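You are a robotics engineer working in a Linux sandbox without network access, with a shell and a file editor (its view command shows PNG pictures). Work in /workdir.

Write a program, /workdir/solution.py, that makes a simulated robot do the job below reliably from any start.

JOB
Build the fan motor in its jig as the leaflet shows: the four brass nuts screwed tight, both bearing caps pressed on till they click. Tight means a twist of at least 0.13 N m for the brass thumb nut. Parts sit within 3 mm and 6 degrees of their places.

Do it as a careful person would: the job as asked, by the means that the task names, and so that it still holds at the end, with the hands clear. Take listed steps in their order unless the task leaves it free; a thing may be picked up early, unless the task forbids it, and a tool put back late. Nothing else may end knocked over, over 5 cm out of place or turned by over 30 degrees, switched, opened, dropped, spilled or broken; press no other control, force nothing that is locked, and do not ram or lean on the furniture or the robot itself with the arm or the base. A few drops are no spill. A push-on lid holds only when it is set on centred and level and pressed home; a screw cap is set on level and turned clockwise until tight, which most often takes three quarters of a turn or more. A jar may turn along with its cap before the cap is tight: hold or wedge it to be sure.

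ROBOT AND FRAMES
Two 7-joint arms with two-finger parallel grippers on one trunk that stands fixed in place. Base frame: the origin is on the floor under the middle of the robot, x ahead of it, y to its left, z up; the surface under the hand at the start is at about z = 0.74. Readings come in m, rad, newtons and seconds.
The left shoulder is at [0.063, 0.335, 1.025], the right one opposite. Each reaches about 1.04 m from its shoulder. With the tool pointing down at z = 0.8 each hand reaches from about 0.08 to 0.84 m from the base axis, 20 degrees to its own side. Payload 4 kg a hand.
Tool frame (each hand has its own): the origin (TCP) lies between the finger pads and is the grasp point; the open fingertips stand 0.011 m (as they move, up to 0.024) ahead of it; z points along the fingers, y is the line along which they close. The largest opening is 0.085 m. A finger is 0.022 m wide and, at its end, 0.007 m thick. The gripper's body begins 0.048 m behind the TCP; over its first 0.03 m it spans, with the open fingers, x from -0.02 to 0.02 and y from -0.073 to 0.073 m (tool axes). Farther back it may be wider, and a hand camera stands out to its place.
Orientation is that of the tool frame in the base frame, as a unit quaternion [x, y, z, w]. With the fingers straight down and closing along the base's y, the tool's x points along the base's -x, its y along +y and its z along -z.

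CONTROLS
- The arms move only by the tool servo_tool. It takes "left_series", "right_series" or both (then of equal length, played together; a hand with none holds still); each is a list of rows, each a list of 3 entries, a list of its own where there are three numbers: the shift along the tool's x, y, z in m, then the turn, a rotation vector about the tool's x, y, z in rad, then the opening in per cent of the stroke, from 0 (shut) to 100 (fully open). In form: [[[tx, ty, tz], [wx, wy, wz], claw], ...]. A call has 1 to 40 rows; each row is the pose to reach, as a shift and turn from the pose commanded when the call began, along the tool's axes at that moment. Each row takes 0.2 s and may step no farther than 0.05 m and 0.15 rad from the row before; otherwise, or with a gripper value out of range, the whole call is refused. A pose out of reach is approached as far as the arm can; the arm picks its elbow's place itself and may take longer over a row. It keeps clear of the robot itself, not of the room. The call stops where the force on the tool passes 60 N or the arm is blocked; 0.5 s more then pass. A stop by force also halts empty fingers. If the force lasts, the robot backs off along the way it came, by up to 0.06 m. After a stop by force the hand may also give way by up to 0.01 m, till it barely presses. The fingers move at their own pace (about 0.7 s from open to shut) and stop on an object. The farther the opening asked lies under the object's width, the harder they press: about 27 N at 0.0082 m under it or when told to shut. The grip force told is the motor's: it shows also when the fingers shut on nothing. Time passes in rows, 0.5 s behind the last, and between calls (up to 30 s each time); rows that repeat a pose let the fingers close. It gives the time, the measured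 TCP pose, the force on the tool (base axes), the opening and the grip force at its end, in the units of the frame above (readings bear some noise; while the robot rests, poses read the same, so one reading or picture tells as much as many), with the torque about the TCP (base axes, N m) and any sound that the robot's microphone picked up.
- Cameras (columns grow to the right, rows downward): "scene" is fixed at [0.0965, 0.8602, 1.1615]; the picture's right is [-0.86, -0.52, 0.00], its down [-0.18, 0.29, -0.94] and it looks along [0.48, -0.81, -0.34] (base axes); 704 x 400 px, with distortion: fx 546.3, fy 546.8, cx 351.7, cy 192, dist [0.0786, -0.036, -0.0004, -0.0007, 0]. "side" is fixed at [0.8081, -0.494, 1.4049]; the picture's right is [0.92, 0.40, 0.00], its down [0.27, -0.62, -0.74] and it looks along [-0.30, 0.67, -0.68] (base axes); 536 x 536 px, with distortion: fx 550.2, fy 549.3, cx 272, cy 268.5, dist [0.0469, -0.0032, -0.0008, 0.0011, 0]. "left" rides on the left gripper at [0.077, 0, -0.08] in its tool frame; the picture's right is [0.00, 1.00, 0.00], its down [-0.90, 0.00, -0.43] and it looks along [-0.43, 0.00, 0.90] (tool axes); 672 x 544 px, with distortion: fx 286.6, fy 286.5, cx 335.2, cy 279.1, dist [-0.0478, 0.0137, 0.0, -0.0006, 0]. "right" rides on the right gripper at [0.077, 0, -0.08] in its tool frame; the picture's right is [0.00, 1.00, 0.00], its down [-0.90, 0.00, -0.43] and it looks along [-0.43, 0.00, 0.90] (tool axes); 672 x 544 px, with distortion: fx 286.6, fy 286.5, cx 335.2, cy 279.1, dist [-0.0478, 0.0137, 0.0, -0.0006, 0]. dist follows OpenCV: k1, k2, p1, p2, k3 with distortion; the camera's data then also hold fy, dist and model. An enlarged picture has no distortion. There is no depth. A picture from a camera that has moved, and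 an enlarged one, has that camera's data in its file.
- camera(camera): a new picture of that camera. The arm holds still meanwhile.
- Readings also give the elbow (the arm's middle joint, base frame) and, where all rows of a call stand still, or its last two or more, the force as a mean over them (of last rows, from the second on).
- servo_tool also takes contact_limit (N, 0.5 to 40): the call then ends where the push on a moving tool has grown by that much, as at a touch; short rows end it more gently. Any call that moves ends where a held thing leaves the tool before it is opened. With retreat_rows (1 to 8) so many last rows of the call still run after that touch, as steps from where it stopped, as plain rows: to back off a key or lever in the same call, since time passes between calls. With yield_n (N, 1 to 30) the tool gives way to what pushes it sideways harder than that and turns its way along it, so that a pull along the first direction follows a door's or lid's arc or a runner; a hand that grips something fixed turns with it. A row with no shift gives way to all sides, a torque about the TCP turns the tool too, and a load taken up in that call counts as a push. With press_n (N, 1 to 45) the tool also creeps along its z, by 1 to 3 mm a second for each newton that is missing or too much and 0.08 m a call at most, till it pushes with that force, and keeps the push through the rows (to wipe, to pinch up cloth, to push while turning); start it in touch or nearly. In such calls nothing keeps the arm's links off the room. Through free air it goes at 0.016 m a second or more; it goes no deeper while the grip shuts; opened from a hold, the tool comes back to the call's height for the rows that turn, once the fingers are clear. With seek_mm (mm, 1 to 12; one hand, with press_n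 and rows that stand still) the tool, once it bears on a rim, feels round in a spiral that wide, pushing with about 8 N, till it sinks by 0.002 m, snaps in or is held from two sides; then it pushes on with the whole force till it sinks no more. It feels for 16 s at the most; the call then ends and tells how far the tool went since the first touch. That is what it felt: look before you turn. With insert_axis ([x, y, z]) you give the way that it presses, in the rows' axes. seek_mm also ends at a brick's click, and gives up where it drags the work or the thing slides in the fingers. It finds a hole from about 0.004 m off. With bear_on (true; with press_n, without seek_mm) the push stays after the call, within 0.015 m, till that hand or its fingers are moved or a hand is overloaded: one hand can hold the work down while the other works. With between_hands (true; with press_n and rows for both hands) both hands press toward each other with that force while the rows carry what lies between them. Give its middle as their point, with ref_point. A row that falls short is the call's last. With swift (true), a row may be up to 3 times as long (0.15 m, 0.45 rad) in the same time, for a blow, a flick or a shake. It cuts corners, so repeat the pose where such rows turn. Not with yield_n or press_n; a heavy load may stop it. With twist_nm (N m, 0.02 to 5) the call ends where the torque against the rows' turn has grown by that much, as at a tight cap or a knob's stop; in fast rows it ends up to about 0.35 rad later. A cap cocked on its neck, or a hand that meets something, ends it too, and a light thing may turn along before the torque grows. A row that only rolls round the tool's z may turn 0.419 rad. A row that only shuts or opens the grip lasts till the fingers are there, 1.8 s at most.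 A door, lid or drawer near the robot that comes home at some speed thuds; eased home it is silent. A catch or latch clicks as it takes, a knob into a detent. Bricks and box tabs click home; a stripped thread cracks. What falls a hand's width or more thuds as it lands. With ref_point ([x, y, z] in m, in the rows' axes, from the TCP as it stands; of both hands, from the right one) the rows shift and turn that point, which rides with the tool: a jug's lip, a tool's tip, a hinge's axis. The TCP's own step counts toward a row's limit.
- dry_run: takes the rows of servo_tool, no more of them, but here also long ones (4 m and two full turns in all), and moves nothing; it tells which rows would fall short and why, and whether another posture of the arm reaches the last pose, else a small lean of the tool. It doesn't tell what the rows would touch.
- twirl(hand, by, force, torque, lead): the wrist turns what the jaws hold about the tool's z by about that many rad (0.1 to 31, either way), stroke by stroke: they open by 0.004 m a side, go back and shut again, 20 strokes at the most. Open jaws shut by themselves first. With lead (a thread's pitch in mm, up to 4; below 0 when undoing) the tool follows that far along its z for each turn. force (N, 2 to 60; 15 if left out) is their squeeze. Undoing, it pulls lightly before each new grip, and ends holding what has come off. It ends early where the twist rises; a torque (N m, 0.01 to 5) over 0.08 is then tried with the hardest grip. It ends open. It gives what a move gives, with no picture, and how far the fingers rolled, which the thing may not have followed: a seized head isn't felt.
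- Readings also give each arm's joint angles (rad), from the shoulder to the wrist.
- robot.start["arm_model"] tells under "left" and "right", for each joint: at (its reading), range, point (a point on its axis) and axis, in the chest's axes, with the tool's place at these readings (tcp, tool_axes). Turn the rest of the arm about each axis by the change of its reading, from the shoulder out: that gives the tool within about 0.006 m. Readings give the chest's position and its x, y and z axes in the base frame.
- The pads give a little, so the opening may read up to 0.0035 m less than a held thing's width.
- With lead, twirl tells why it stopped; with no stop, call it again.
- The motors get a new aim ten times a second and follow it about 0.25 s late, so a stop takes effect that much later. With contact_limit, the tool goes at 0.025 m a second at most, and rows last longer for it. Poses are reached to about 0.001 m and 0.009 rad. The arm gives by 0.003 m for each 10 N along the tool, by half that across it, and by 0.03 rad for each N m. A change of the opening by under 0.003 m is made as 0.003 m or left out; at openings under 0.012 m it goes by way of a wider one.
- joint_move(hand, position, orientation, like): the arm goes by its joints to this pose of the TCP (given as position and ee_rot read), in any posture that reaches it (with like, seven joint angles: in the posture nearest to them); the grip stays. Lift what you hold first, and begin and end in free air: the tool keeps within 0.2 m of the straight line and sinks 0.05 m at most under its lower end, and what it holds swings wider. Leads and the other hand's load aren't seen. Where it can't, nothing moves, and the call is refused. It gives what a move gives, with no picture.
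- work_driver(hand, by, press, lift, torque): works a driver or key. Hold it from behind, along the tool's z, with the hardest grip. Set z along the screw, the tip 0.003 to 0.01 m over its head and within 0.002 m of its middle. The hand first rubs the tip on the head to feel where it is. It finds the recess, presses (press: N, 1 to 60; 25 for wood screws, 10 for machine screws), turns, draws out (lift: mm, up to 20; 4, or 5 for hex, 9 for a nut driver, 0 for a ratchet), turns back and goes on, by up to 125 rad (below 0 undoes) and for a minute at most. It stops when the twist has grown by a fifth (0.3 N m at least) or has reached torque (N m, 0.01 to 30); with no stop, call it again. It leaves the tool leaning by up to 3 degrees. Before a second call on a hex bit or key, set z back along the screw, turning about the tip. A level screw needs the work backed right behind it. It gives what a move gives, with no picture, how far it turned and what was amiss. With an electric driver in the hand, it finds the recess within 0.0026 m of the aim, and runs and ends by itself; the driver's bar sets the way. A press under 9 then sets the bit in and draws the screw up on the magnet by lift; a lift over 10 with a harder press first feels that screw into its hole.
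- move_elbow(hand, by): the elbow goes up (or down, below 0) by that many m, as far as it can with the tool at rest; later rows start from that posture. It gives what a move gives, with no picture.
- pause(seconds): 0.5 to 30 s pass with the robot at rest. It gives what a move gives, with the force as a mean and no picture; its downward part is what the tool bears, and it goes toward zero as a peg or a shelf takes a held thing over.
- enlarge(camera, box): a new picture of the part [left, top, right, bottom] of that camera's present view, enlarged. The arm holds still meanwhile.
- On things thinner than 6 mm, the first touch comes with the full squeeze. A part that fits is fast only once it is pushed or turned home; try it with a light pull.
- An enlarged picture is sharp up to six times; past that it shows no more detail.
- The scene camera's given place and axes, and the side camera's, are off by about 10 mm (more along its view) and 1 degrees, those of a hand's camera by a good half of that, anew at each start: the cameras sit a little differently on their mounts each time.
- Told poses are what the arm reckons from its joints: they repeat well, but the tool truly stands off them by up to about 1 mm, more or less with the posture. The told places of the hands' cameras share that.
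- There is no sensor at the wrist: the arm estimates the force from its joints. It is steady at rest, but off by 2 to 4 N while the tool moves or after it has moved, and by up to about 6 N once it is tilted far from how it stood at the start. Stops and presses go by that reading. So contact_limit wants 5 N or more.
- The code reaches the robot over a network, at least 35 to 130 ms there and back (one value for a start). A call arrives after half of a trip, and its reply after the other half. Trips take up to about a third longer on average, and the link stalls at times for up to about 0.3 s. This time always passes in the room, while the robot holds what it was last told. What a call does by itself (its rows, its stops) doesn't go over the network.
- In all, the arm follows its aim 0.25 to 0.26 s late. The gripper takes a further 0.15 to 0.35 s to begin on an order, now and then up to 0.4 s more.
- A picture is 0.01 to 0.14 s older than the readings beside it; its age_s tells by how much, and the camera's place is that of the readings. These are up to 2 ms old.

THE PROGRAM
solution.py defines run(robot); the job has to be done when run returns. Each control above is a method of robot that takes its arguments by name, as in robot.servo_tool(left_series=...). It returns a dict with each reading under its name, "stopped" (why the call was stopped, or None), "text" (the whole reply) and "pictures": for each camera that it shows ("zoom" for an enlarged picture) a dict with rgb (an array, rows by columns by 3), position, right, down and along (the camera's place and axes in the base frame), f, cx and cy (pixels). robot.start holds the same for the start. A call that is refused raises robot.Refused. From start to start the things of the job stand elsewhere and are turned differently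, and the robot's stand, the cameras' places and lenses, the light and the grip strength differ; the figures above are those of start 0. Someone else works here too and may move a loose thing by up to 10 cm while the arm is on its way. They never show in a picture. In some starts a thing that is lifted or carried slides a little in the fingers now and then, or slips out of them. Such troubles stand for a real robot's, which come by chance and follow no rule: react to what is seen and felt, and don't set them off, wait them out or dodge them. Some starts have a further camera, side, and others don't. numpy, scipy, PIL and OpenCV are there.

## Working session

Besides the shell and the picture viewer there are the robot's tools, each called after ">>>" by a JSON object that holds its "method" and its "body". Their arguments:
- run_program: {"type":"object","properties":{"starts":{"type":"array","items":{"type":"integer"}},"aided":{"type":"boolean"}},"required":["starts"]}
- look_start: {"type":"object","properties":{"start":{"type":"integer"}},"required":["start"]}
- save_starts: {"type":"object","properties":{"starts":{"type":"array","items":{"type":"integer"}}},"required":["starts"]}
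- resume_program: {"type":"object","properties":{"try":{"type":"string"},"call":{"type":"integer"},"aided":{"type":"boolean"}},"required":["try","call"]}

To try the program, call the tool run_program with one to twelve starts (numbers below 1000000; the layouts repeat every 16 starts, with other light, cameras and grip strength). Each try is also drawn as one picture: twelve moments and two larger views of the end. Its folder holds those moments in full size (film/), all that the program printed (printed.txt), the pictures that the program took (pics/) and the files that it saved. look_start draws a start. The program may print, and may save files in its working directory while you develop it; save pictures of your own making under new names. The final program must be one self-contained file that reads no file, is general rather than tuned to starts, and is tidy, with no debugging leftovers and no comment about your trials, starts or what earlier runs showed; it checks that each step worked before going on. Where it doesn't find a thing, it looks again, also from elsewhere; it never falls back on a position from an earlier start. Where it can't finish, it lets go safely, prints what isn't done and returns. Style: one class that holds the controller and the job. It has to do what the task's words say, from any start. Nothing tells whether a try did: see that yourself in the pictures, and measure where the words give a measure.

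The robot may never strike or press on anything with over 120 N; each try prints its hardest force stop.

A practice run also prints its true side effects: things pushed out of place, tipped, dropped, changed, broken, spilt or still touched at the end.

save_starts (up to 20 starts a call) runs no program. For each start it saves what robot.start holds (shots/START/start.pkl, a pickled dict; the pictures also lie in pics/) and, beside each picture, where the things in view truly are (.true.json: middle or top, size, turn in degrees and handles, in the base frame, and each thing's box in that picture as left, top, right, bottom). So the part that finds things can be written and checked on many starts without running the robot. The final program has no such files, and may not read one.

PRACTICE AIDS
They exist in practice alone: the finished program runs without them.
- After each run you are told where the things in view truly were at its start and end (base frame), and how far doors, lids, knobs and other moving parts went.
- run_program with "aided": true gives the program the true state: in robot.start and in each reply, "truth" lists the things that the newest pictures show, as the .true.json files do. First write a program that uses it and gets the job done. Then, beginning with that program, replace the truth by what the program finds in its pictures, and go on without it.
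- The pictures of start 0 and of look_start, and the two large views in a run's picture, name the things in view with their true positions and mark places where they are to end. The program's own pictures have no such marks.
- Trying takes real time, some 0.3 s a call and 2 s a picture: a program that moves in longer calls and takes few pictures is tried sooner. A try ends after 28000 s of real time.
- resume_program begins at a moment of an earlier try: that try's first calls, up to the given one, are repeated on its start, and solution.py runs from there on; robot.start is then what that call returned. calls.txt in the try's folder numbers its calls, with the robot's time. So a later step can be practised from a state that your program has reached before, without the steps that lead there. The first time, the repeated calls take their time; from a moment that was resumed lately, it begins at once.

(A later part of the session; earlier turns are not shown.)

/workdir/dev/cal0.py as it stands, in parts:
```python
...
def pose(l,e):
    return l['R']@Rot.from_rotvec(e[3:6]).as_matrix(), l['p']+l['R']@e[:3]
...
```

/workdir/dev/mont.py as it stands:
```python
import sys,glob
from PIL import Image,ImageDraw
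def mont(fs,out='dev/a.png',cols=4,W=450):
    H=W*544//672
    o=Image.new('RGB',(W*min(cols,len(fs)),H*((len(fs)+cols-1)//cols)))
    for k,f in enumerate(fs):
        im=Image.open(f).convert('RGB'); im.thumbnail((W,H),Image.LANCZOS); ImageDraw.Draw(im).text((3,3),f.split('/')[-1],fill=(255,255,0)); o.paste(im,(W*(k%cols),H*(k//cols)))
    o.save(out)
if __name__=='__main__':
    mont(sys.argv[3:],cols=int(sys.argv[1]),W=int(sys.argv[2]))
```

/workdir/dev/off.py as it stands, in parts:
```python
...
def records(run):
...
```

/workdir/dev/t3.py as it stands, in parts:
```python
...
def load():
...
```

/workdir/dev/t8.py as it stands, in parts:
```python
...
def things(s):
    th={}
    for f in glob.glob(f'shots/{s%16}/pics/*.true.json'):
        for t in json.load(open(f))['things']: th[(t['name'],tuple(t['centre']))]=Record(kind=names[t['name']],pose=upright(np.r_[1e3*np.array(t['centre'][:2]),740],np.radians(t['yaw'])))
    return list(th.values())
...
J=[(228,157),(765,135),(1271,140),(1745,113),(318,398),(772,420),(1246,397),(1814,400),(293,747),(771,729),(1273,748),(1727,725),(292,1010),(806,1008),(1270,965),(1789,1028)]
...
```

```bash
cd /workdir && cat src/40_find.py src/50_plan.py src/60_handle.py
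```

```text
    # ------------------------------------------------------------------ finding the parts

    @staticmethod
    def is_mat(rgb):
        red, green, blue = np.moveaxis(rgb, -1, 0)
        return (green > 1.04 * red + 1) & (green > 0.98 * blue) & (blue > 0.7 * red)

    def colour(self, view, kind, pose):
        """Hue, saturation and brightness of a part's top, with the light's cast taken out."""
        z, radii = LOOKS[kind][:2]
        radius = {"studded bell": 35, "front bell": 33, "rotor": 13}.get(kind, np.mean(radii))
        pixels = self.project(view, apply(pose, arc(radius, z)[:, :3]))
        rgb = np.median(sample(view.rgb, pixels), axis=0) / self.arms[view.hand].mat * MAT_TINT
        hue, saturation, value = cv2.cvtColor(np.float32([[rgb]]), cv2.COLOR_RGB2HSV)[0, 0]
        return wrap(hue, 360), saturation, value

    def colour_fits(self, view, kind, pose):
        return all(low <= value <= high
                   for value, (low, high) in zip(self.colour(view, kind, pose), LOOKS[kind][2:]))

    def detect(self, view, kinds):
        """Every place in the view where a part of these kinds seems to stand on the bench."""
        cell, level = 0.6, self.bench + 10
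        rgb, places = self.plan_view(view, level, cell)
        field, sightings = self.edge_field(self.slopes(rgb)), []
        for kind in kinds:
            z, radii = LOOKS[kind][:2]
            growth = (view.pose[2, 3] - level) / (view.pose[2, 3] - self.bench - z)
            score = self.correlate(field, np.vstack([arc(growth * r, 0) for r in radii]), cell)
            for peak in self.peaks(score, 21, 4 if kind in LARGE else 10):
                top = self.on_plane(view, self.project(view, places[peak]), self.bench + z)
                pose = upright(top - z * UP)
                if score[peak] < 0.2 or not self.colour_fits(view, kind, pose):
                    continue
                if kind in SQUARE:
                    turns = [pose @ frame(turn=a * UP) for a in np.arange(0, QUARTER, 0.06)]
                    pose = self.search(view, kind, turns, 3)
                pose, support = self.refine([view], kind, pose, (2, 0.5, 0, 0.05))
                rim = self.project(view, apply(pose, arc(radii[-1], z)[:, :3]))
                shown = (sample(np.ones(view.rgb.shape[:2], np.float32), rim) == 1).mean()
                if support > 0.6 and shown > 0.7:
                    sightings.append(Record(kind=kind, pose=pose, view=view,
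                                            merit=support * score[peak]))
        return sightings

    def register(self, views):
        """Brings the list of loose parts up to date with what the views show."""
        kinds = sorted({step.kind for step in STEPS[len(self.motor) - 1:]})
        sightings = [seen for view in views for seen in self.detect(view, kinds)]
        parts = []
        for seen in sorted(sightings, key=lambda seen: (seen.kind not in LARGE, -seen.merit)):
            self.note("  seen", seen.kind, seen.pose[:2, 3], seen.merit)  # DEV
            parts.append(Record(kind=seen.kind, pose=seen.pose, merit=seen.merit))
        parts, self.loose = parts + self.loose, []
        for part in parts:
            if all(norm(part.pose[:2, 3] - other.pose[:2, 3]) > self.radius(other.kind) + 5
                   for other in self.loose + self.motor):
                self.loose.append(part)

    @staticmethod
    def radius(kind):
        if kind == "jig":
            return JIG_HALF[0]
        return HALF_SIDE if kind in SQUARE else PROFILES[kind][-1][0]

    @staticmethod
    def height(kind):
        return {"studded bell": 80, "stator": 36}.get(kind, max(z for _, z in PROFILES[kind]))

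    def map_scenery(self, views):
        """Takes whatever is neither mat nor part for an obstacle; the leaflet leans away."""
        cell = 4.0
        x, y = np.meshgrid(np.arange(-340, 400, cell), np.arange(-560, 560, cell))
        places = np.dstack([x, y, 0 * x]) + self.jig[:3, 3]
        free, taken = np.zeros((2,) + x.shape, bool)
        for view in views:
            mat = self.is_mat(cv2.GaussianBlur(view.rgb, (0, 0), 1.5)).astype(np.float32)
            other = 1 - mat
            for thing in self.motor + self.loose:
                points = self.hull(thing.kind)
                pixels = self.project(view, apply(thing.pose, np.r_[points, points * [1, 1, 0]]))
                shape = cv2.convexHull(pixels.clip(-5e3, 5e3).astype(np.int32))
                cv2.fillConvexPoly(other, shape, 0)
            free |= sample(mat, self.project(view, places)) > 0.5
            taken |= sample(other, self.project(view, places)) > 0.5
        taken = ndimage.binary_opening(taken & ~free, np.ones((3, 3)))
        slope = 1.75 * cell * ndimage.distance_transform_edt(~free)
        self.mat = places[free][::7]
        places[..., 2] += np.where(x > 100, slope.clip(0, 260), np.minimum(4 * slope, 48))
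        self.scenery = places[taken]

    def survey(self, shift=(0, 0)):
        views = self.scan(shift)
        for hand, arm in self.arms.items():
            pixels = np.vstack([view.rgb[::4, ::4] for view in views if view.hand == hand])
            arm.mat = np.median(pixels[self.is_mat(pixels)], axis=0)
        self.register(views)
        self.map_scenery(views)

    # ------------------------------------------------------------------ room to move

    def hull(self, kind):
        """Points on the top and the edges of a shape."""
        ticks = np.arange(-68, 69, 4.0)
        grid = np.stack(np.meshgrid(ticks, ticks), -1).reshape(-1, 2)
        top = np.c_[grid, self.surface(kind, grid)]
        return np.vstack([top[top[:, 2] > 0], self.outline(kind, np.array([1e3, 0, 0]))[::2, :3]])

    def obstacles(self, but=None):
        """Points on all that stands about; the loose rotor tips easily and gets a wider berth."""
        clouds = [self.scenery]
        for thing in self.motor + self.loose:
            points = self.hull(thing.kind)
            if thing.kind == "rotor" and any(thing is part for part in self.loose):
                points += 4 * unit(points * [1, 1, 0])
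            if thing is not but:
                clouds.append(apply(thing.pose, points))
        return np.vstack(clouds)

    def clearances(self, points, pose, opening):
        """How far the points keep from each section of the hand, from the pads to the camera."""
        pad, tip = opening / 2, self.fingertip(opening)
        back, front, inner, outer, end = np.array([
            (-11, 11, pad, pad + 7.3, tip), (-8, 8, pad, pad + 13.3, tip - 6),
            (-19.5, 19.5, pad, pad + 13, tip - 36), (-14, 14, pad, pad + 30, tip - 40),
            (-14, 14, 15, min(pad + 43, 74), tip - 55), (-14, 14, 0, min(pad + 56, 74), -48),
            (-38, 38, 0, 38, -85), (-55, 98, 0, 16, -80)]).T[..., None]
        x, y, z = apply(inv(pose), points[norm(points[:, :2] - pose[:2, 3], axis=1) < 125]).T
        gaps = np.maximum.reduce([back - x, x - front, inner - abs(y), abs(y) - outer, z - end])
        return gaps.min(axis=1, initial=50)

    def grip(self, kind, lean):
        """The tool's pose in the frame of a part that it takes with this lean."""
        width, height = GRIPS[kind]
        offset = min(25 * np.tan(lean), 12 if kind in SQUARE else 6)
        crossing = (height + (11 - offset) * np.sin(lean)) * UP
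        return tool_frame(crossing, 0, lean) @ frame((offset, 0, -self.fingertip(width)))

    def stance(self, hand, kind, pose, grip, points, gap, rise):
        """The best way round to hold a part at this pose, with a cost for crowding."""
        middle = apply(pose, (0, 0, min(self.height(kind), 50)))
        points = points[(norm(points[:, :2] - middle[:2], axis=1) < 140)
                        & (points[:, 2] > pose[2, 3] + GRIPS[kind][1] - 0.5)]
        best = Record(cost=np.inf)
        for turn in np.arange(0, 6.28, QUARTER if kind in SQUARE else QUARTER / 8):
            turned = upright(pose[:3, 3], yaw_of(pose) + turn)
            tool = turned @ grip
            if not (self.reaches(hand, tool) and self.reaches(hand, shifted(tool, rise * UP))):
                continue
            room = self.clearances(points, tool, min(GRIPS[kind][0] + 2 * gap, 85))
            ray = unit((tool @ self.arms[hand].mount)[:3, 3] + 25 * UP - middle)
            along = (points - middle) @ ray
            hidden = ((along > 25) & (norm(np.cross(points - middle, ray), axis=1) < 9)).any()
            cost = ((np.maximum(7 - room, 0) ** 2).sum() / 16 + 20 * (room.min() < 0) + 2 * hidden
                    + 0.2 * self.twist(hand, tool) ** 2)
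            if cost < best.cost:
                best = Record(cost=cost, pose=turned, tool=tool, hidden=hidden, room=room.min())
        return best

    def plan(self, part, goal, rise):
        """Chooses the hand and the grip with which to bring a loose part to the goal."""
        points, best = self.obstacles(but=part), Record(cost=np.inf)
        for lean in (0, 0.05, 0.1, 0.15, 0.21, 0.28, 0.36, 0.45, 0.55, 0.65):
            for hand in HANDS:
                if 20 * lean >= best.cost:
                    return best
                grip = self.grip(part.kind, lean)
                pick = self.stance(hand, part.kind, part.pose, grip, points, 4.5, 50)
                place = self.stance(hand, part.kind, goal, grip, points, 2, rise)
                cost = 20 * lean + pick.cost + place.cost
                if cost < best.cost:
                    best = Record(cost=cost, hand=hand, lean=lean, grip=grip, pick=pick, place=place)
        return best

    def travel(self, hand, goal):
        """Takes the hand to the goal, or as low over it as is clear, passing over all things."""
        arm, points, margin = self.arms[hand], self.obstacles(), 15
        opening = max(arm.opening, self.width(hand))

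        def room(pose):
            gap = self.clearances(points, pose, opening).min()
            if self.held:
                offsets = points - (pose @ self.held.pose)[:3, 3]
                size = self.radius(self.held.kind) * (1.31 if self.held.kind in SQUARE else 1)
                gap = min(gap, np.maximum(norm(offsets[:, :2], axis=1) - size, -offsets[:, 2]).min())
            return gap

        way, floor = self.sweep(hand, goal), []
        for pose in way:
            z = min(arm.aim[2, 3], goal[2, 3])
            while (gap := room(at_height(pose, z))) < margin:
                z += max(margin - gap, 4)
            floor.append(z)
        along = np.array([norm(pose[:2, 3] - goal[:2, 3]) for pose in way])
        crest = np.minimum(np.maximum.accumulate(floor), np.maximum.accumulate(floor[::-1])[::-1])
        crest = (crest - abs(along - along[:, None])).max(axis=1)
        path = [self.within_reach(hand, at_height(pose, max(z, pose[2, 3])))
                for pose, z in zip(way + [goal], [*crest, floor[-1]])]
        if floor[0] > arm.aim[2, 3] + 1:
            self.move(hand, self.within_reach(hand, at_height(arm.aim, floor[0])), step=30)
        self.move(hand, *path, step=30 if self.held else 40, hold=1)

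    # ------------------------------------------------------------------ handling

    def span(self, kind, pose):
        """Points that frame a shape in a picture."""
        size = self.radius(kind)
        return apply(pose, [(*size * corner, z) for corner in CORNERS for z in (0, self.height(kind))])

    def screens(self, view, but=None):
        found = [(thing.kind, thing.pose) for thing in self.motor if thing is not but]
        if self.held and self.held is not but:
            found.append((self.held.kind, view.tool @ self.held.pose))
        return found

    def locate(self, view, thing, span, slack=(2, 0.7, 0, 0.05)):
        screens = self.screens(view, but=thing)
        pose = self.search(view, thing.kind, [thing.pose], span, screens)
        pose, support = self.refine([view], thing.kind, pose, slack, screens)
        self.note("  locate", thing.kind, pose[:3, 3] - thing.pose[:3, 3], 1e3 * wrap(yaw_of(pose) - yaw_of(thing.pose)), support)  # DEV
        if support > 0.5:
            thing.pose = pose
        return support > 0.5

    def sight(self, hand, thing, span):
        return self.locate(self.shoot(hand, self.span(thing.kind, thing.pose), 20), thing, span)

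    def gauge(self, view):
        held = self.held
        guess = view.tool @ held.pose
        squash = np.diag([1, min((view.width + 0.4) / GRIPS[held.kind][0], 1), 1, 1])
        fits = []
        for slides in ([0], np.arange(1, 12.0)):
            pose = self.search(view, held.kind, [shifted(guess, -d * UP) @ squash for d in slides], 2)
            fits.append(self.refine([view], held.kind, pose, (2, 0.7, 0.02, 0.05)))
        pose, support = max(fits, key=lambda fit: fit[1])
        pose = pose @ inv(squash)
        self.note("  gauge", held.kind, (inv(guess) @ pose)[:3, 3], 1e3 * Rotation.from_matrix((inv(guess) @ pose)[:3, :3]).as_rotvec(), support)  # DEV
        if support > 0.5:
            held.pose = inv(view.tool) @ pose
        return support > 0.5

    def engage(self, hand):
        for other in HANDS:
            if other != hand and norm((self.tool(other) - self.rest_pose(other))[:3, 3]) > 20:
                self.travel(other, self.rest_pose(other))

    def pick(self, part, plan):
        hand, kind = plan.hand, part.kind
        arm, width = self.arms[hand], GRIPS[kind][0]
        self.engage(hand)
        arm.opening = min(width + 9, 85)
        part.pose = plan.pick.pose
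        self.travel(hand, shifted(plan.pick.tool, (self.height(kind) - GRIPS[kind][1] + 20) * UP))
        if not self.sight(hand, part, 8):
            return False
        tool = part.pose @ plan.grip
        self.move(hand, shifted(tool, (arm.aim[2, 3] - tool[2, 3]) * UP))
        self.move(hand, tool, step=5, contact_limit=7)
        self.set_grip(hand, {"felt ring": 24.3}.get(kind, 0))
        self.note("  gripped", kind, self.width(hand), self.reading[f"{hand}_grasp_force"])  # DEV
        self.loose = [other for other in self.loose if other is not part]
        self.held = Record(kind=kind, pose=inv(plan.grip))
        self.move(hand, shifted(arm.aim, 12 * UP), step=6, hold=1)
        return self.gauge(self.shoot(hand, self.span(kind, self.tool(hand) @ self.held.pose), 20))

    def place(self, hand, step, plan):
        arm, held = self.arms[hand], self.held
        guide = next(thing for thing in self.motor if thing.kind == step.guide)
        goal = plan.place.pose
        over = step.entry - step.place[2]
        hover = shifted(goal, (over + 15) * UP) @ inv(held.pose)
        self.travel(hand, hover)
        if arm.aim[2, 3] > hover[2, 3] + 4:
            self.move(hand, hover, step=5, hold=1, contact_limit=7)
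        view = self.shoot(hand, np.vstack([self.span(held.kind, pose) for pose in (self.tool(hand) @ held.pose, shifted(goal, max(over - 20, 0) * (held.kind not in LARGE) * UP))]), 24 if held.kind in LARGE else 12)
        self.gauge(view)
        self.locate(view, guide, 3)
        goal[:2, 3] = apply(guide.pose, step.place * [1, 1, 0])[:2]
        self.move(hand, shifted(goal, ((arm.aim @ held.pose)[2, 3] - goal[2, 3]) * UP) @ inv(held.pose))
        self.move(hand, shifted(goal, (over + 3) * UP) @ inv(held.pose), step=5, contact_limit=7)
        self.move(hand, shifted(goal, -4 * UP) @ inv(held.pose), step=2.5, contact_limit=7)
        def depth(tag):
            self.note("  ", tag, (inv(goal) @ self.tool(hand) @ held.pose)[:3, 3], self.reading[f"{hand}_ft_force"], self.reading[f"{hand}_torque"], self.width(hand))
            return (inv(goal) @ self.tool(hand) @ held.pose)[2, 3]
        for k in range(7):
            if depth("touch") < {"nut": 9.3, "blue cap": 5, "black cap": 5}.get(held.kind, 3):
                break
            self.shoot(hand, self.span(held.kind, self.tool(hand) @ held.pose), 20)
            self.move(hand, shifted(arm.aim, 2 * UP))
            tool = shifted(goal, (np.cos(k * 1.05), np.sin(k * 1.05), -4)) @ inv(held.pose)
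            self.move(hand, at_height(tool, arm.aim[2, 3]))
            self.move(hand, tool, step=2, contact_limit=7)
        if "cap" in held.kind:
            self.move(hand, shifted(arm.aim, -20 * UP), step=1.5, contact_limit=28)
            depth("pressed")
        if held.kind == "nut":
            for _ in range(3):
                self.command("twirl", hand=hand, by=25, lead=0.8, torque=0.17)
                self.note(self.reading["text"])
                depth("twirled")
                if self.reading["stopped"]:
                    break
            arm.aim = self.tool(hand)
        self.set_grip(hand, min(GRIPS[held.kind][0] + (9 if held.kind in LARGE else 5), 85))
        self.held = None
        self.move(hand, shifted(arm.aim, 15 * UP), step=5, hold=1)
        thing = Record(kind=held.kind, pose=upright(goal[:3, 3], yaw_of(self.jig)))
        self.motor.append(thing)
        return self.locate(self.shoot(hand, self.span(thing.kind, thing.pose), 20), thing, 4, (2, 3, 0.02, 0.05))
```

```bash
cd /workdir/dev && for f in build.sh hooks.py p2.py p3.py res.py lg.sh tr.py pn.py off.py ed.py t8.py; do echo "=== $f"; cat $f; done
```

```text
=== build.sh
#!/bin/bash
# build.sh probe.py : dev build with hooks ; build.sh final : clean build
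cd /workdir
if [ "$1" = final ]; then cat src/*.py | grep -v '# DEV$' > solution.py; else cat src/[0-8]*.py dev/hooks.py $1 > solution.py; fi
python3 -m py_compile solution.py && wc -l solution.py
=== hooks.py

    # DEV hooks
    def note(self, *a):
        print("%.0f#%d" % (self.reading["clock"], self.robot.n), *[np.round(x, 2).tolist() if isinstance(x, (np.ndarray, float, np.floating)) else x for x in a], file=self.robot.out, flush=True)


import pickle, sys, traceback
class Spy:
    def __init__(s, robot):
        s.r = robot; s.start = robot.start; s.Refused = robot.Refused; s.n = 0; s.b = None; s.big = {}
        s.out = open("log.txt", "w"); s.pk = open("log.pkl", "wb")
    def __getattr__(s, name):
        def f(**k):
            r = getattr(s.r, name)(**k); s.n += 1
            rec = dict(n=s.n, name=name, args=k, stack=[x.name for x in traceback.extract_stack()[-9:-1]],
                       reply={a: b for a, b in r.items() if a != "pictures"},
                       pics={c: {a: b for a, b in p.items() if a != "rgb"} for c, p in r["pictures"].items()})
            if s.b is not None:
                rec["state"] = {a: b for a, b in vars(s.b).items() if a not in ("robot", "arms", "reading", "views") and not (a in ("scenery", "mat") and s.big.get(a) is b)}
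                s.big = dict(vars(s.b))
                rec["arms"] = {h: {a: b for a, b in vars(m).items() if a != "lens"} for h, m in s.b.arms.items()}
            pickle.dump(rec, s.pk); s.pk.flush()
            odd = {a: b for a, b in r.items() if not a.startswith(("left_", "right_", "chest")) and a not in ("text", "clock", "pictures", "truth", "taken") and b is not None and "joints allow" not in a}
            if odd and name != "enlarge": print("   >#%d" % s.n, name, odd, file=s.out, flush=True)
            return r
        return f
=== p2.py
def run(robot):
    robot=Spy(robot); b=robot.b=FanMotorBuilder(robot)
    b.find_jig(); b.calibrate_hands(); b.survey()
    if len(b.loose)<17: b.survey((-50,-60))
    b.note([p.kind for p in b.loose])
    for st in STEPS:
        goal=b.jig@frame(st.place)
        for k in range(2):
            c=[p for p in b.loose if p.kind==st.kind]
            if not c: return
            pl,p=min(((b.plan(p,goal,max(st.entry,90 if st.kind=='rotor' else 60)-st.place[2]+20),p) for p in c),key=lambda t:t[0].cost)
            b.note('STEP',st.kind,pl.hand,pl.lean,pl.cost)
            if b.pick(p,pl): break
            if b.held: return
            b.move(pl.hand,shifted(b.tool(pl.hand),120*UP)); b.loose=[]; b.survey()
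        else: return
        if not b.place(pl.hand,st,pl): b.note('NOT VERIFIED')
=== p3.py
def run(robot):
    b=resumed(robot); hand='right'; arm=b.arms[hand]; held=b.held; st=STEPS[9]
    g=b.motor[-1]; goal=upright(np.r_[apply(g.pose,st.place*[1,1,0])[:2],b.jig[2,3]+86],0.8)
    def depth(tag):
        b.note("  ", tag, (inv(goal) @ b.tool(hand) @ held.pose)[:3, 3], yaw_of(b.tool(hand)), b.reading[f"{hand}_ft_force"], b.reading[f"{hand}_torque"], b.width(hand), b.reading[f"{hand}_grasp_force"])
    def look(): return b.shoot(hand,b.span('nut',shifted(goal,8*UP)),25)
    b.travel(hand,shifted(goal,25*UP)@inv(held.pose)); b.move(hand,shifted(goal,25*UP)@inv(held.pose),step=5,hold=1)
    v=look(); b.locate(v,g,3); goal[:2,3]=apply(g.pose,st.place*[1,1,0])[:2]
    b.move(hand,shifted(goal,13*UP)@inv(held.pose),step=5)
    b.move(hand,shifted(goal,-2*UP)@inv(held.pose),step=1.5,contact_limit=6); depth('touch'); look()
    out=b.bearing_from_shoulder(hand,goal[:3,3]); c=(b.tool(hand)@held.pose)[:3,3]; z=goal[2,3]+5.5+b.fingertip(18)
    def at(h,dz=0): return tool_frame((c[0],c[1],z+dz),h)
    def roll(h0,h1,lead,**o):
        n=int(abs(h1-h0)/0.41)+1
        return b.play({hand:[at(h,lead*(h-h0)/6.28) for h in np.linspace(h0,h1,n+1)]},**o)
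    def head(): return out+b.twist(hand,b.tool(hand))
    for k in range(8):
        b.set_grip(hand,25); roll(head(),out+2.3,0); b.set_grip(hand,13)
        r=roll(out+2.3,out-2.3,0.8)
    b.set_grip(hand,25)
    for T in (.05,.05,.08,.1,.13,.15,.17,.2,.23,.26,.3,.4):
        roll(head(),out+1,0); b.move(hand,arm.aim)
        b.command("twirl",hand=hand,by=1.0,lead=0.8,torque=T); b.note(T,b.reading['text'].split('chest axes')[1][55:].replace('\n',' ')); arm.aim=b.tool(hand)
    for k in range(6): b.command('pause',seconds=2)
=== res.py
# res.py RUN N probe.py : build solution.py that resumes after call N with the builder's state
from off import *
import base64,zlib,os
run='runs/'+sys.argv[1]; R=records(run); n=int(sys.argv[2]); r=R[min(n,len(R)-1)]
lens={h:{k:v for k,v in json.load(open(f'{run}/pics/000_{h}.json')).items()} for h in HANDS}
blob=base64.b64encode(zlib.compress(pickle.dumps((r['state'],r['arms'],lens,R[n-1]['reading'])))).decode()
open('/tmp/probe.py','w').write(f'''
import base64,zlib
def resumed(robot):
    state,arms,lens,reading=pickle.loads(zlib.decompress(base64.b64decode("{blob}")))
    robot=Spy(robot); b=robot.b=FanMotorBuilder.__new__(FanMotorBuilder); b.scenery=np.zeros((0,3)); vars(b).update(state); b.robot=robot; b.reading=reading
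    b.arms={{h:Record(**arms[h],lens=dict(lens[h],rgb=np.zeros((544,672,3)))) for h in HANDS}}
    for h in HANDS: b.arms[h].aim=b.tool(h)
    return b
'''+open(sys.argv[3]).read())
os.system('dev/build.sh /tmp/probe.py')
=== lg.sh
#!/bin/bash
# short log of a run
grep -v '  seen' /workdir/runs/$1/log.txt | sed -E "s/, 'stopped in row.*//; s/the force on the tool changed by as much.*/CONTACT/; s/; the commanded pose.*//; s/servo_tool \{'stopped': .stopped in//" | cut -c1-${2:-220}
=== tr.py
# tr.py run name from to : truth of a thing per call
from off import *
R=records('runs/'+sys.argv[1])
for r in R[int(sys.argv[3])-1:int(sys.argv[4])]:
    h=[h for h in HANDS if h+'_series' in r['args'] or h in (r['args'].get('camera'),r['args'].get('hand'))]; h=h[0] if h else 'left'; g=r['reading']
    ts=sorted([t for t in r['reply'].get('truth',[]) if sys.argv[2] in t['name']],key=lambda t:norm(np.array(t['centre'])-g[h+'_position']))[:1]
    print(r['n'],g['clock'],r['name'],r.get('file','')[-12:],g[h+'_position'],g[h+'_grip_width'],g[h+'_ft_force'],[(t['centre'],t['yaw'],t['tilt'],t['foot_top_z']) for t in ts])
=== pn.py
# pn.py run cols W n... : pictures by call number
from off import *
from mont import mont
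R=records('runs/'+sys.argv[1]); mont([R[int(n)-1]['file'] for n in sys.argv[4:]],cols=int(sys.argv[2]),W=int(sys.argv[3]))
=== off.py
# offline helpers: load builder code + a run's log
import sys,glob,json,pickle,numpy as np,cv2,types
np.set_printoptions(precision=2,suppress=True,linewidth=200)
src=''.join(open(f).read() for f in sorted(glob.glob('/workdir/src/[0-8]*.py')))+open('/workdir/dev/hooks.py').read()
open('/tmp/built.py','w').write(src); exec(compile(src,'/tmp/built.py','exec'),globals())
def builder(start=0):
    st=pickle.load(open(f'/workdir/shots/{start%16}/start.pkl','rb'))
    return FanMotorBuilder(types.SimpleNamespace(start=st,n=0,out=sys.stdout))
def pic(f):
    p=json.load(open(f[:-3]+'json')); p['rgb']=cv2.imread(f)[...,::-1].copy(); return p
def records(run):
    out=[]; f=open(run+'/log.pkl','rb')
    while True:
        try: out.append(pickle.load(f))
        except Exception: break
    fs=iter(sorted(glob.glob(run+'/pics/*zoom.png'),key=lambda s:int(s.split('/')[-1].split('_')[0]))); last=None; big={}
    for r in out:
        if 'clock' in r['reply']: last=r['reply']
        r['reading']=last
        for k in ('scenery','mat'):
            if k in r.get('state',{}): big[k]=r['state'][k]
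        if 'state' in r: r['state'].update(big)
        if r['name']=='enlarge': r['file']=next(fs,None)
    return out
def restore(b,r):
    for h,d in r['arms'].items(): vars(b.arms[h]).update(d)
    vars(b).update(r['state'])
    if r['reading']: b.reading=r['reading']
def view_of(b,r,keep=False):
    if not keep: restore(b,r)
    elif r['reading']: b.reading=r['reading']
    return b.make_view(r['args']['camera'],pic(r['file']))
def draw(b,v,items,k=2,crop=None,screens=()):
    im=cv2.resize(v.rgb,None,fx=k,fy=k,interpolation=cv2.INTER_CUBIC).clip(0,255).astype('u1'); allp=[]
    for kind,pose in items:
        e=b.visible_edges(v,kind,pose,[s for s in screens if s[1] is not pose])
        if len(e)==0: continue
        px,n=b.edge_pixels(v,pose,e); o,w=b.match(v,px,n,1.5); allp.append(px)
        for p,ok in zip(px,(w>0)&(abs(o)<1.2)): cv2.circle(im,tuple(int(x) for x in np.rint(((p+.5)*k-.5)*16)),14,(0,255,0) if ok else (255,0,255),-1,cv2.LINE_AA,4)
    if crop and allp:
        a=np.vstack(allp)*k; c=(a.min(0)+a.max(0))/2; h=np.ptp(a,axis=0).max()/2+10*k
        im=cv2.resize(cv2.getRectSubPix(im,(int(2*h),int(2*h)),tuple(map(float,c))),(crop,crop),interpolation=cv2.INTER_AREA)
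    return im
def sheet(ims,cols,out='/workdir/dev/a.png',labels=None):
    ims=[np.ascontiguousarray(i) for i in ims]
    for i,l in zip(ims,labels or []): cv2.putText(i,str(l),(3,14),0,.45,(255,255,0),1,cv2.LINE_AA)
    while len(ims)%cols: ims.append(np.zeros_like(ims[0]))
    cv2.imwrite(out,np.vstack([np.hstack(ims[i:i+cols]) for i in range(0,len(ims),cols)])[...,::-1])
=== ed.py
def sub(f,a,b,n=1):
    f='/workdir/'+f; s=open(f).read(); assert a in s,(f,a); open(f,'w').write(s.replace(a,b) if n==0 else s.replace(a,b,n))
=== t8.py
# planner on all layouts from truth
from t6 import *
def things(s):
    th={}
    for f in glob.glob(f'shots/{s%16}/pics/*.true.json'):
        for t in json.load(open(f))['things']: th[(t['name'],tuple(t['centre']))]=Record(kind=names[t['name']],pose=upright(np.r_[1e3*np.array(t['centre'][:2]),740],np.radians(t['yaw'])))
    return list(th.values())
# jig places read off the mosaic
J=[(228,157),(765,135),(1271,140),(1745,113),(318,398),(772,420),(1246,397),(1814,400),(293,747),(771,729),(1273,748),(1727,725),(292,1010),(806,1008),(1270,965),(1789,1028)]
if __name__=='__main__':
 for s in range(16):
    b=builder(s); u,v=J[s]; jx,jy=950-(v-283*(s//4))*2.3,600-(u%500)*2.3
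    b.jig=upright((jx,jy,740)); b.motor=[Record(kind='jig',pose=b.jig)]; b.loose=things(s)
    g=np.stack(np.meshgrid(np.arange(-30,31,4.),np.arange(-35,36,4.),[48]),-1).reshape(-1,3); b.scenery=g+(jx-35,jy-168,740)
    out=[]; t=time.time()
    for st in STEPS:
        goal=b.jig@frame(st.place); c=[p for p in b.loose if p.kind==st.kind]
        if c:
            pl,p=min(((b.plan(p,goal,max(st.entry,90 if st.kind=='rotor' else 60)-st.place[2]+20),p) for p in c),key=lambda t:t[0].cost); b.loose=[q for q in b.loose if q is not p]
            if pl.cost>4: out.append('%s %.0f'%(st.kind,pl.cost)+(' %s l%.2f r%.0f/%.0f%s'%(pl.hand[0],pl.lean,pl.pick.room,pl.place.room,'H'*int(pl.pick.hidden)) if pl.cost<1e9 else ''))
        b.motor.append(Record(kind=st.kind,pose=goal))
    print(s,round(jx),round(jy),'%.0fs'%(time.time()-t),' | '.join(out))
```

View /workdir/start0/pics/000_side.png

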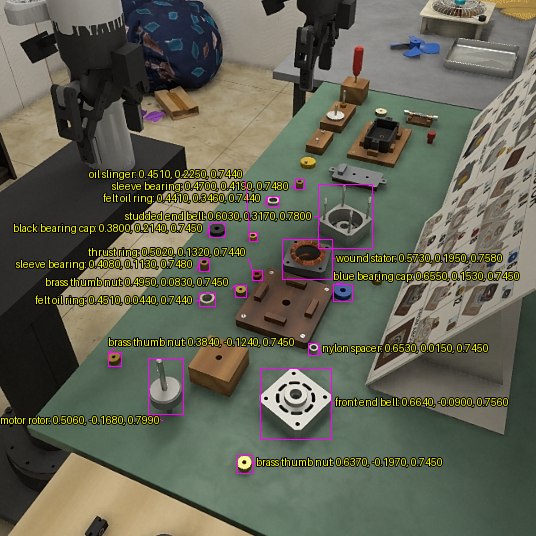

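```bash
cd /workdir && dev/lg.sh 010_start8 200 | head -230; nproc; free -g
```

```text
38#16 mount left [76.9, 0.03, -80.36, -0.76, 0.55, 0.01]
38#16 calib left 6 [1.7, 0.73, 11.67] [7.65, 1.72, -4.6] [530.46, -70.97, 740.01] 1.23 0.53
67#29 mount right [76.99, 0.01, -80.42, 0.58, -0.34, 0.2]
67#29 calib right 6 [1.14, 1.59, 1.98] [1.16, 7.96, -8.27] [529.35, -70.66, 740.89] 0.82 0.44
98#49 ['rotor', 'studded bell', 'front bell', 'stator', 'nut', 'felt ring', 'slinger', 'felt ring', 'nut', 'spacer', 'thrust ring', 'nut', 'blue cap', 'nut', 'bearing', 'black cap', 'bearing']
98#49 STEP studded bell left 0 0.1
117#52   locate studded bell [-0.75, -0.09, -0.51] -1.38 0.87
123#55   gripped studded bell 76.0 30.2
124#57   gauge studded bell [0.35, -0.55, -0.23] [2.45, -0.79, -2.69] 0.83
128#60   gauge studded bell [0.02, -0.03, -0.01] [-0.11, -0.25, -0.12] 0.84
128#60   locate jig [1.06, -0.2, -0.68] 0.14 0.71
   >#63  row 8 (left hand): CONTACT
133#63    touch [-0.16, -0.33, -0.81] [0.8, 0.3, -0.9] [-0.14, 0.07, 0.14] 76.0
136#66   locate studded bell [-0.26, -0.51, -0.87] -2.9 0.86
136#66 STEP bearing right 0 0.05
147#70   locate bearing [-0.27, 0.05, 0.55] 0.0 0.89
151#73   gripped bearing 15.6 30.9
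152#75   gauge bearing [0.24, -0.63, 0.2] [-11.62, -3.13, -0.05] 0.81
158#78   gauge bearing [0.05, -0.03, 0.11] [-1.79, -0.28, -0.0] 0.77
158#78   locate studded bell [-0.72, 0.09, 1.57] -4.53 0.82
   >#81  row 7 (right hand): CONTACT
163#81    touch [0.16, 0.19, 0.3] [-0.4, -0.5, 0.5] [0.13, -0.06, 0.09] 15.6
166#84   locate bearing [-0.58, 0.5, 0.46] 0.0 0.89
166#84 STEP felt ring right 0 1.35
171#87   locate felt ring [-0.28, -0.22, 0.19] 0.0 0.85
175#90   gripped felt ring 25.2 1.0
176#92   gauge felt ring [0.05, -0.47, -1.05] [-7.21, 1.05, 0.01] 0.77
184#96   gauge felt ring [-0.05, -0.01, 0.01] [-1.81, 0.62, 0.0] 0.73
184#96   locate studded bell [-0.1, 0.36, -0.16] 0.58 0.83
188#99    touch [0.39, 0.15, -2.28] [0.5, -1.1, 2.4] [0.24, 0.09, 0.15] 25.2
190#102   locate felt ring [0.03, -0.4, 0.12] 0.0 0.91
190#102 STEP blue cap left 0 2.92
200#106   locate blue cap [-0.23, 0.39, -0.24] 0.0 0.88
204#109   gripped blue cap 30.4 30.4
205#111   gauge blue cap [0.0, -0.64, 0.4] [4.59, -8.22, -0.02] 0.92
213#115   gauge blue cap [0.14, 0.04, 0.11] [1.17, -0.66, -0.01] 0.92
213#115   locate studded bell [0.18, 0.66, -1.54] 5.4 0.79
   >#118 servo_tool {'heard': 'snap'}
218#118    touch [0.36, -0.03, -0.7] [-1.3, 1.0, 6.2] [-0.03, 0.01, 0.18] 30.4
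   >#119  row 14 (left hand): CONTACT
221#119    pressed [0.8, 0.21, -3.2] [-1.2, 1.8, 2.2] [-0.26, -0.05, 0.13] 30.0
224#122   locate blue cap [0.15, -0.51, -0.79] 0.01 0.91
224#122 STEP stator right 0 0.13
235#126   locate stator [-0.49, 0.1, 0.66] 0.35 0.97
240#129   gripped stator 76.0 31.1
241#131   gauge stator [-0.41, -0.44, -0.89] [-0.89, -5.78, -5.17] 0.93
245#134   gauge stator [-0.0, 0.0, -0.02] [0.11, 0.11, 0.34] 0.95
245#134   locate studded bell [-0.01, -0.43, 0.68] -14.8 0.52
   >#137  row 9 (right hand): CONTACT
250#137    touch [-0.08, 0.15, 37.13] [0.1, 0.2, -5.1] [0.08, 0.05, 0.14] 76.0
   >#141  row 4 (right hand): CONTACT
253#141    touch [0.52, -0.3, 37.43] [-0.3, 0.2, -5.2] [-0.06, -0.03, 0.03] 76.0
   >#145  row 4 (right hand): CONTACT
256#145    touch [0.17, 1.14, 38.23] [0.0, 0.5, -4.2] [0.0, 0.06, 0.09] 76.0
   >#149  row 4 (right hand): CONTACT
259#149    touch [-0.93, 0.85, 38.43] [-0.3, -1.0, -3.8] [0.28, -0.05, 0.13] 76.0
   >#153  row 23 (right hand): CONTACT
266#153    touch [-0.63, -0.25, 0.23] [0.1, -1.1, -4.3] [0.29, 0.01, 0.16] 76.0
268#156   locate stator [-0.72, 0.11, 0.11] -0.54 0.78
268#156 STEP rotor right 0 0.0
272#159   locate rotor [-0.07, -0.22, 0.46] 0.0 0.9
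277#162   gripped rotor 7.9 31.0
279#164   gauge rotor [0.43, 0.19, -0.63] [7.07, -8.42, 0.01] 0.83
286#168   gauge rotor [0.23, -0.11, -0.39] [-1.06, -6.01, 0.01] 0.83
286#168   locate stator [0.06, 0.23, 0.17] 0.19 0.81
   >#171  row 18 (right hand): CONTACT
292#171    touch [-0.31, -0.7, 3.9] [0.1, 0.4, -1.3] [-0.13, -0.07, 0.11] 7.9
   >#175  row 4 (right hand): CONTACT
295#175    touch [1.0, -0.15, 3.9] [-0.3, 0.0, -1.7] [0.08, -0.04, 0.09] 7.9
   >#179  row 5 (right hand): CONTACT
298#179    touch [1.63, 0.44, 3.9] [-0.4, -0.7, -1.6] [0.25, 0.0, 0.03] 7.9
   >#183  row 5 (right hand): CONTACT
302#183    touch [0.64, 0.57, 4.0] [-0.4, -0.2, -2.1] [0.21, -0.11, 0.1] 7.9
   >#187  row 5 (right hand): CONTACT
305#187    touch [-0.39, 0.15, 3.9] [0.9, 0.1, -2.6] [0.16, -0.05, 0.11] 7.9
   >#191  row 4 (right hand): CONTACT
308#191    touch [-0.56, -0.82, 3.8] [-0.1, 0.3, -2.7] [0.25, -0.15, 0.0] 7.9
   >#195  row 4 (right hand): CONTACT
311#195    touch [-0.79, -0.99, 4.0] [-0.4, -0.1, -2.2] [0.12, -0.05, 0.0] 7.9
   >#199  row 5 (right hand): CONTACT
316#202   locate rotor [-1.54, -1.46, 3.44] -0.17 0.72
316#202 STEP spacer right 0 27.39
321#205   locate spacer [0.06, 0.3, 0.83] 0.0 0.79
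325#208   gripped spacer 13.7 30.8
326#210   gauge spacer [0.04, -0.4, -0.48] [2.15, -14.3, 0.01] 0.74
331#212   gauge spacer [0.4, -0.05, 0.51] [-0.36, -3.33, 0.02] 0.67
331#212   locate rotor [0.2, 0.96, 0.54] 0.0 0.56
   >#215  row 4 (right hand): CONTACT
334#215    touch [1.43, -0.12, 67.57] [-0.2, -0.3, 0.6] [0.1, -0.19, 0.05] 13.7
   >#220  row 17 (right hand): CONTACT
344#220    touch [1.97, 0.29, 5.87] [0.2, 0.1, 1.1] [0.05, -0.09, 0.08] 13.7
   >#224  row 5 (right hand): CONTACT
347#224    touch [0.83, 0.73, 5.77] [1.4, 0.5, 0.3] [0.02, 0.14, 0.11] 13.7
   >#228  row 5 (right hand): CONTACT
350#228    touch [0.83, 0.94, 5.87] [0.3, -0.3, 1.0] [0.07, -0.06, 0.03] 13.7
   >#232  row 5 (right hand): CONTACT
353#232    touch [0.28, 0.98, 6.18] [2.9, 0.1, 0.5] [0.02, -0.14, 0.13] 13.7
   >#236  row 5 (right hand): CONTACT
356#236    touch [0.18, -0.16, 6.07] [1.2, 0.7, 0.8] [0.01, -0.04, 0.08] 13.7
   >#240  row 5 (right hand): CONTACT
360#240    touch [0.37, -0.71, 6.07] [1.2, 0.4, 0.6] [0.12, 0.03, 0.02] 13.7
   >#244  row 3 (right hand): CONTACT
365#247   locate spacer [-2.77, 0.12, 0.81] -0.0 0.66
365#247 STEP thrust ring left 0 1.03
374#251   locate thrust ring [-0.41, 0.13, 0.17] 0.0 0.78
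378#254   gripped thrust ring 17.5 30.6
379#256   gauge thrust ring [1.01, -0.66, 0.51] [1.62, -17.22, -0.02] 0.72
383#258   gauge thrust ring [0.47, 0.02, 0.51] [0.83, -8.15, 0.03] 0.77
383#258   locate rotor [-0.3, -0.14, -0.09] 0.0 0.56
   >#261  row 24 (left hand): CONTACT
390#261    touch [0.63, 0.76, 5.55] [1.0, 1.9, 0.5] [-0.36, 0.13, 0.12] 17.5
   >#265  row 5 (left hand): CONTACT
394#265    touch [0.43, 0.86, 5.55] [0.6, 1.0, 1.5] [-0.16, 0.12, 0.05] 17.5
   >#269  row 5 (left hand): CONTACT
397#269    touch [-0.26, 0.3, 5.85] [0.8, -0.2, 1.7] [-0.11, 0.02, 0.09] 17.5
   >#273  row 5 (left hand): CONTACT
400#273    touch [-0.24, 0.26, 5.85] [2.2, 0.3, 2.9] [-0.18, 0.24, 0.16] 17.5
   >#277  row 6 (left hand): CONTACT
403#277    touch [0.06, -0.07, 6.04] [0.9, 0.5, 2.0] [-0.15, 0.04, 0.2] 17.5
   >#281  row 6 (left hand): CONTACT
406#281    touch [0.96, -0.1, 6.04] [1.0, 1.2, 1.5] [-0.03, 0.06, 0.15] 17.5
   >#285  row 5 (left hand): CONTACT
410#285    touch [0.4, 1.13, 5.45] [1.2, 0.7, 0.6] [0.01, 0.22, 0.12] 17.5
   >#289  row 4 (left hand): CONTACT
415#292   locate thrust ring [0.84, 2.2, 2.16] 0.04 0.56
415#292 STEP front bell right 0 1.13
424#296   locate front bell [0.41, -0.63, 0.45] -0.4 0.9
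430#299   gripped front bell 76.0 31.2
431#301   gauge front bell [0.06, -0.39, -0.37] [1.66, -1.61, 1.14] 0.92
438#305   gauge front bell [-0.01, -0.01, -0.04] [0.53, 0.17, -0.14] 0.9
438#305   locate stator [-0.51, 0.31, 0.01] -0.09 0.42
   >#308  row 19 (right hand): CONTACT
444#308    touch [0.53, 0.44, 0.32] [0.0, 0.2, 0.6] [0.06, 0.08, 0.17] 76.0
447#311   locate front bell [0.49, 0.42, 0.27] 2.27 0.79
447#311 STEP nut right 0 0.0
451#314   locate nut [0.95, -2.42, 0.44] 0.0 0.62
454#317   gripped nut 17.5 31.0
456#319   gauge nut [0.06, -0.85, 0.05] [-8.69, -3.3, 0.0] 0.37
2
               total        used        free      shared  buff/cache   available
Mem:               3           0           3           0           0           3
Swap:              0           0           0
```

```bash
cd /workdir && python3 - <<'E'
import sys; sys.path.insert(0,'dev')
from off import *
st=pickle.load(open('shots/8/start.pkl','rb')); print(st['arm_model']['right']['range'])
R=records('runs/014_start8')
last=None
for r in R:
    t=[t for t in r['reply'].get('truth',[]) if 'front' in t['name']]
    if t:
        c=(t[0]['centre'],t[0]['yaw'],t[0]['tilt'])
        if c!=last: print(r['n'],r['name'],c)
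        last=c
for r in R:
    if r['name']=='twirl': print(r['n'],r['args'],r['reply']['clock'],r['reply']['right_joint angles'][6], R[r['n']-2]['reply']['right_joint angles'][6],R[r['n']-2]['reply']['clock'])
print([r for r in R if r['name']=='twirl'][6]['reply']['text'][-700:])
E
dev/lg.sh 014_start8 260 | tail -12; python3 dev/t8.py
```

```text
[[-3.05433, 3.05433], [-2.19911, 2.19911], [-3.05433, 3.05433], [0.03491, 2.53073], [-3.05433, 3.05433], [-2.04204, 2.04204], [-3.05433, 3.05433]]
1 servo_tool ([0.53, -0.069, 0.818], 180.0, 0)
10 servo_tool ([0.53, -0.07, 0.818], 179.0, 0)
14 servo_tool ([0.53, -0.069, 0.818], -180.0, 0)
18 servo_tool ([0.53, -0.07, 0.818], 179.0, 0)
22 servo_tool ([0.53, -0.069, 0.818], -180.0, 0)
25 servo_tool ([0.529, -0.069, 0.818], 180.0, 0)
29 servo_tool ([0.53, -0.069, 0.818], 180.0, 0)
30 servo_tool ([0.529, -0.07, 0.818], 179.0, 0)
33 servo_tool ([0.53, -0.07, 0.818], 179.0, 0)
34 servo_tool ([0.529, -0.069, 0.818], 180.0, 0)
37 servo_tool ([0.53, -0.069, 0.818], 180.0, 0)
38 servo_tool ([0.53, -0.07, 0.818], 179.0, 0)
63 twirl ([0.53, -0.07, 0.818], 178.0, 0)
69 twirl ([0.53, -0.07, 0.818], 177.0, 0)
75 twirl ([0.53, -0.07, 0.818], 178.0, 0)
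42 {'hand': 'right', 'by': 1.0, 'lead': 0.8, 'torque': 0.05} 572.2 0.464 0.48 559.4
45 {'hand': 'right', 'by': 1.0, 'lead': 0.8, 'torque': 0.05} 585.3 0.478 0.499 573.9
48 {'hand': 'right', 'by': 1.0, 'lead': 0.8, 'torque': 0.08} 598.3 0.403 0.51 587.0
51 {'hand': 'right', 'by': 1.0, 'lead': 0.8, 'torque': 0.1} 611.8 0.337 0.518 600.0
54 {'hand': 'right', 'by': 1.0, 'lead': 0.8, 'torque': 0.13} 625.9 0.201 0.529 613.5
57 {'hand': 'right', 'by': 1.0, 'lead': 0.8, 'torque': 0.15} 639.7 0.405 0.449 628.3
60 {'hand': 'right', 'by': 1.0, 'lead': 0.8, 'torque': 0.17} 652.7 0.356 0.452 641.4
63 {'hand': 'right', 'by': 1.0, 'lead': 0.8, 'torque': 0.2} 666.3 0.291 0.468 654.6
66 {'hand': 'right', 'by': 1.0, 'lead': 0.8, 'torque': 0.23} 681.6 -0.251 0.471 668.0
69 {'hand': 'right', 'by': 1.0, 'lead': 0.8, 'torque': 0.26} 691.9 -0.305 0.335 683.8
72 {'hand': 'right', 'by': 1.0, 'lead': 0.8, 'torque': 0.3} 701.8 -0.34 0.361 694.3
75 {'hand': 'right', 'by': 1.0, 'lead': 0.8, 'torque': 0.4} 711.1 -0.379 0.351 704.2
.13]
left_grip_width: 0.0236
left_grasp_force: 0.2
left_joint angles: [-0.726, 0.454, -0.482, 1.408, 0.209, 1.332, -0.159]
left_elbow: [0.1919, 0.455, 1.4041]
right_position: [0.5583, -0.0421, 0.8566]
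right_ee_rot: [0.761, 0.649, 0.0, 0.002]
right_ft_force: [0.2, -0.8, 0.0]
right_mean force: [0.28, -0.74, 0.14]
right_torque: [0.13, 0.0, 0.02]
right_grip_width: 0.0264
right_grasp_force: 0.0
right_joint angles: [0.091, 1.009, -0.969, 1.26, 0.822, 1.276, 0.356]
right_elbow: [0.4121, -0.3058, 1.254]
chest position: [-0.0001, 0.0001, 1.0248]
chest axes: [[1.0, 0.0, 0.0], [0.0, 1.0, 0.0], [0.0, 0.0, 1.0]]
fingers rolled: 0.035
strokes: 2
stopped: the twist at the wrist rose to the torque asked for
   >#60 twirl {'stopped': 'the twist at the wrist rose to the torque asked for', 'fingers rolled': 0.035, 'strokes': 2}
653#60 0.17 ingers rolled: 0.035 strokes: 2 stopped: the twist at the wrist rose to the torque asked for
   >#63 twirl {'stopped': 'the twist at the wrist rose to the torque asked for', 'fingers rolled': 0.035, 'strokes': 2}
666#63 0.2 ingers rolled: 0.035 strokes: 2 stopped: the twist at the wrist rose to the torque asked for
   >#66 twirl {'stopped': 'the twist at the wrist rose to the torque asked for', 'fingers rolled': 0.646, 'strokes': 2}
682#66 0.23 ingers rolled: 0.646 strokes: 2 stopped: the twist at the wrist rose to the torque asked for
   >#69 twirl {'fingers rolled': 0.995, 'strokes': 1}
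692#69 0.26 ingers rolled: 0.995 strokes: 1
   >#72 twirl {'fingers rolled': 0.995, 'strokes': 1}
702#72 0.3 ingers rolled: 0.995 strokes: 1
   >#75 twirl {'fingers rolled': 0.995, 'strokes': 1}
711#75 0.4 ingers rolled: 0.995 strokes: 1
0 589 76 1s spacer 12 l l0.21 r0/3
1 640 -10 1s 
2 628 -23 1s nut 4 r l0.21 r21/6
3 690 36 1s nut 4 r l0.21 r9/8 | nut 6 r l0.28 r50/8 | felt ring 10 l l0.28 r2/7
4 686 -131 2s blue cap 40 l l0.55 r18/-2 | nut 30 r l0.05 r-2/6 | bearing 6 l l0.28 r50/6 | felt ring 36 r l0.00 r-4/7
5 635 -26 1s bearing 4 r l0.21 r28/6
6 688 34 1s front bell 33 l l0.36 r-1/6 | black cap 6 r l0.28 r50/5
7 681 -122 1s studded bell 6 l l0.28 r50/50 | spacer 8 l l0.28 r50/3 | bearing 4 r l0.21 r16/6 | felt ring 11 r l0.55 r50/7
8 534 -74 1s 
9 575 -23 1s 
10 531 -28 1s 
11 584 78 1s 
12 580 -72 1s 
13 584 -104 1s 
14 683 -21 1s nut 6 r l0.28 r12/8
15 538 -65 1s 
```

```bash
cd /workdir && cat > dev/t12.py <<'E'
from t8 import *
for s in (0,3,4,6,7,14):
    u,v=J[s]; jx,jy=950-(v-283*(s//4))*2.3,600-(u%500)*2.3
    print(s,round(jx),round(jy),[(t.kind,*np.rint(t.pose[:2,3]-(jx,jy)).astype(int).tolist()) for t in things(s) if t.pose[0,3]>jx+10])
E
python3 dev/t12.py; cat dev/t6.py | head -30; python3 dev/mont.py 2 700 shots/4/pics/000_scene.png shots/6/pics/000_scene.png shots/7/pics/000_scene.png shots/3/pics/000_scene.png
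```

```text
0 589 76 [('studded bell', 14, 241), ('front bell', 75, -166), ('spacer', 64, -61), ('blue cap', 66, 77), ('nut', 48, -273)]
3 690 36 [('studded bell', 44, 148), ('front bell', 25, -268), ('felt ring', 91, -38), ('slinger', 49, 352), ('nut', 167, -258), ('nut', 86, -96)]
4 686 -131 [('studded bell', 14, 141), ('bearing', 18, 257), ('blue cap', 34, 323), ('black cap', 46, -84), ('nut', 34, -285), ('nut', 70, -13), ('nut', 86, 56)]
6 688 34 [('front bell', 89, -87), ('felt ring', 18, 87), ('stator', 116, 279), ('slinger', 31, 304), ('black cap', 144, -241), ('nut', 13, -236)]
7 681 -122 [('studded bell', 63, 222), ('front bell', 68, -241), ('bearing', 79, 102), ('felt ring', 243, -232), ('spacer', 136, 320), ('nut', 34, -81)]
14 683 -21 [('studded bell', 68, 131), ('front bell', 53, -179), ('felt ring', 49, -277), ('rotor', 107, -271), ('thrust ring', 87, 305), ('nut', 119, -46)]
from t3 import *
import time
def truth(s):
    th={}
    for f in glob.glob(f'shots/{s%16}/pics/*.true.json'):
        for t in json.load(open(f))['things']: th[(t['name'],tuple(t['centre']))]=(names[t['name']],1e3*np.array(t['centre'][:2]))
    return list(th.values())
if __name__=='__main__':
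 rows={}
 for run in sys.argv[1:]:
  s=int(run.split('start')[1]); b=builder(s); R=records(run); restore(b,R[-1]); T=truth(s)
  vs=[view_of(b,r,True) for r in R if r['name']=='enlarge' and 'scan' in r['stack']][:8]
  for h in HANDS:
    px=np.vstack([v.rgb[::4,::4].reshape(-1,3) for v in vs if v.hand==h]); b.arms[h].mat=np.median(px[b.is_mat(px)],axis=0)
  t=time.time(); S=[x for v in vs for x in b.detect(v,list(LOOKS))]; print(s,'time',time.time()-t,[b.arms[h].mat for h in HANDS])
  for x in S:
    k,c=min(T,key=lambda t:norm(t[1]-x.pose[:2,3])); d=norm(c-x.pose[:2,3])
    if k==x.kind and d<5: rows.setdefault(k,[]).append([x.su,x.sc,d,*b.colour(x.view,x.kind,x.pose)])
    else: print('  false',x.kind,x.pose[:2,3].round(),'near',k,round(d),np.array([x.su,x.sc,*b.colour(x.view,x.kind,x.pose)]))
  for k,c in T:
    if not any(x.kind==k and norm(c-x.pose[:2,3])<5 for x in S): print('  MISSED',k,c)
 for k,r in rows.items(): print(k,len(r),np.min(r,0),np.max(r,0))
```

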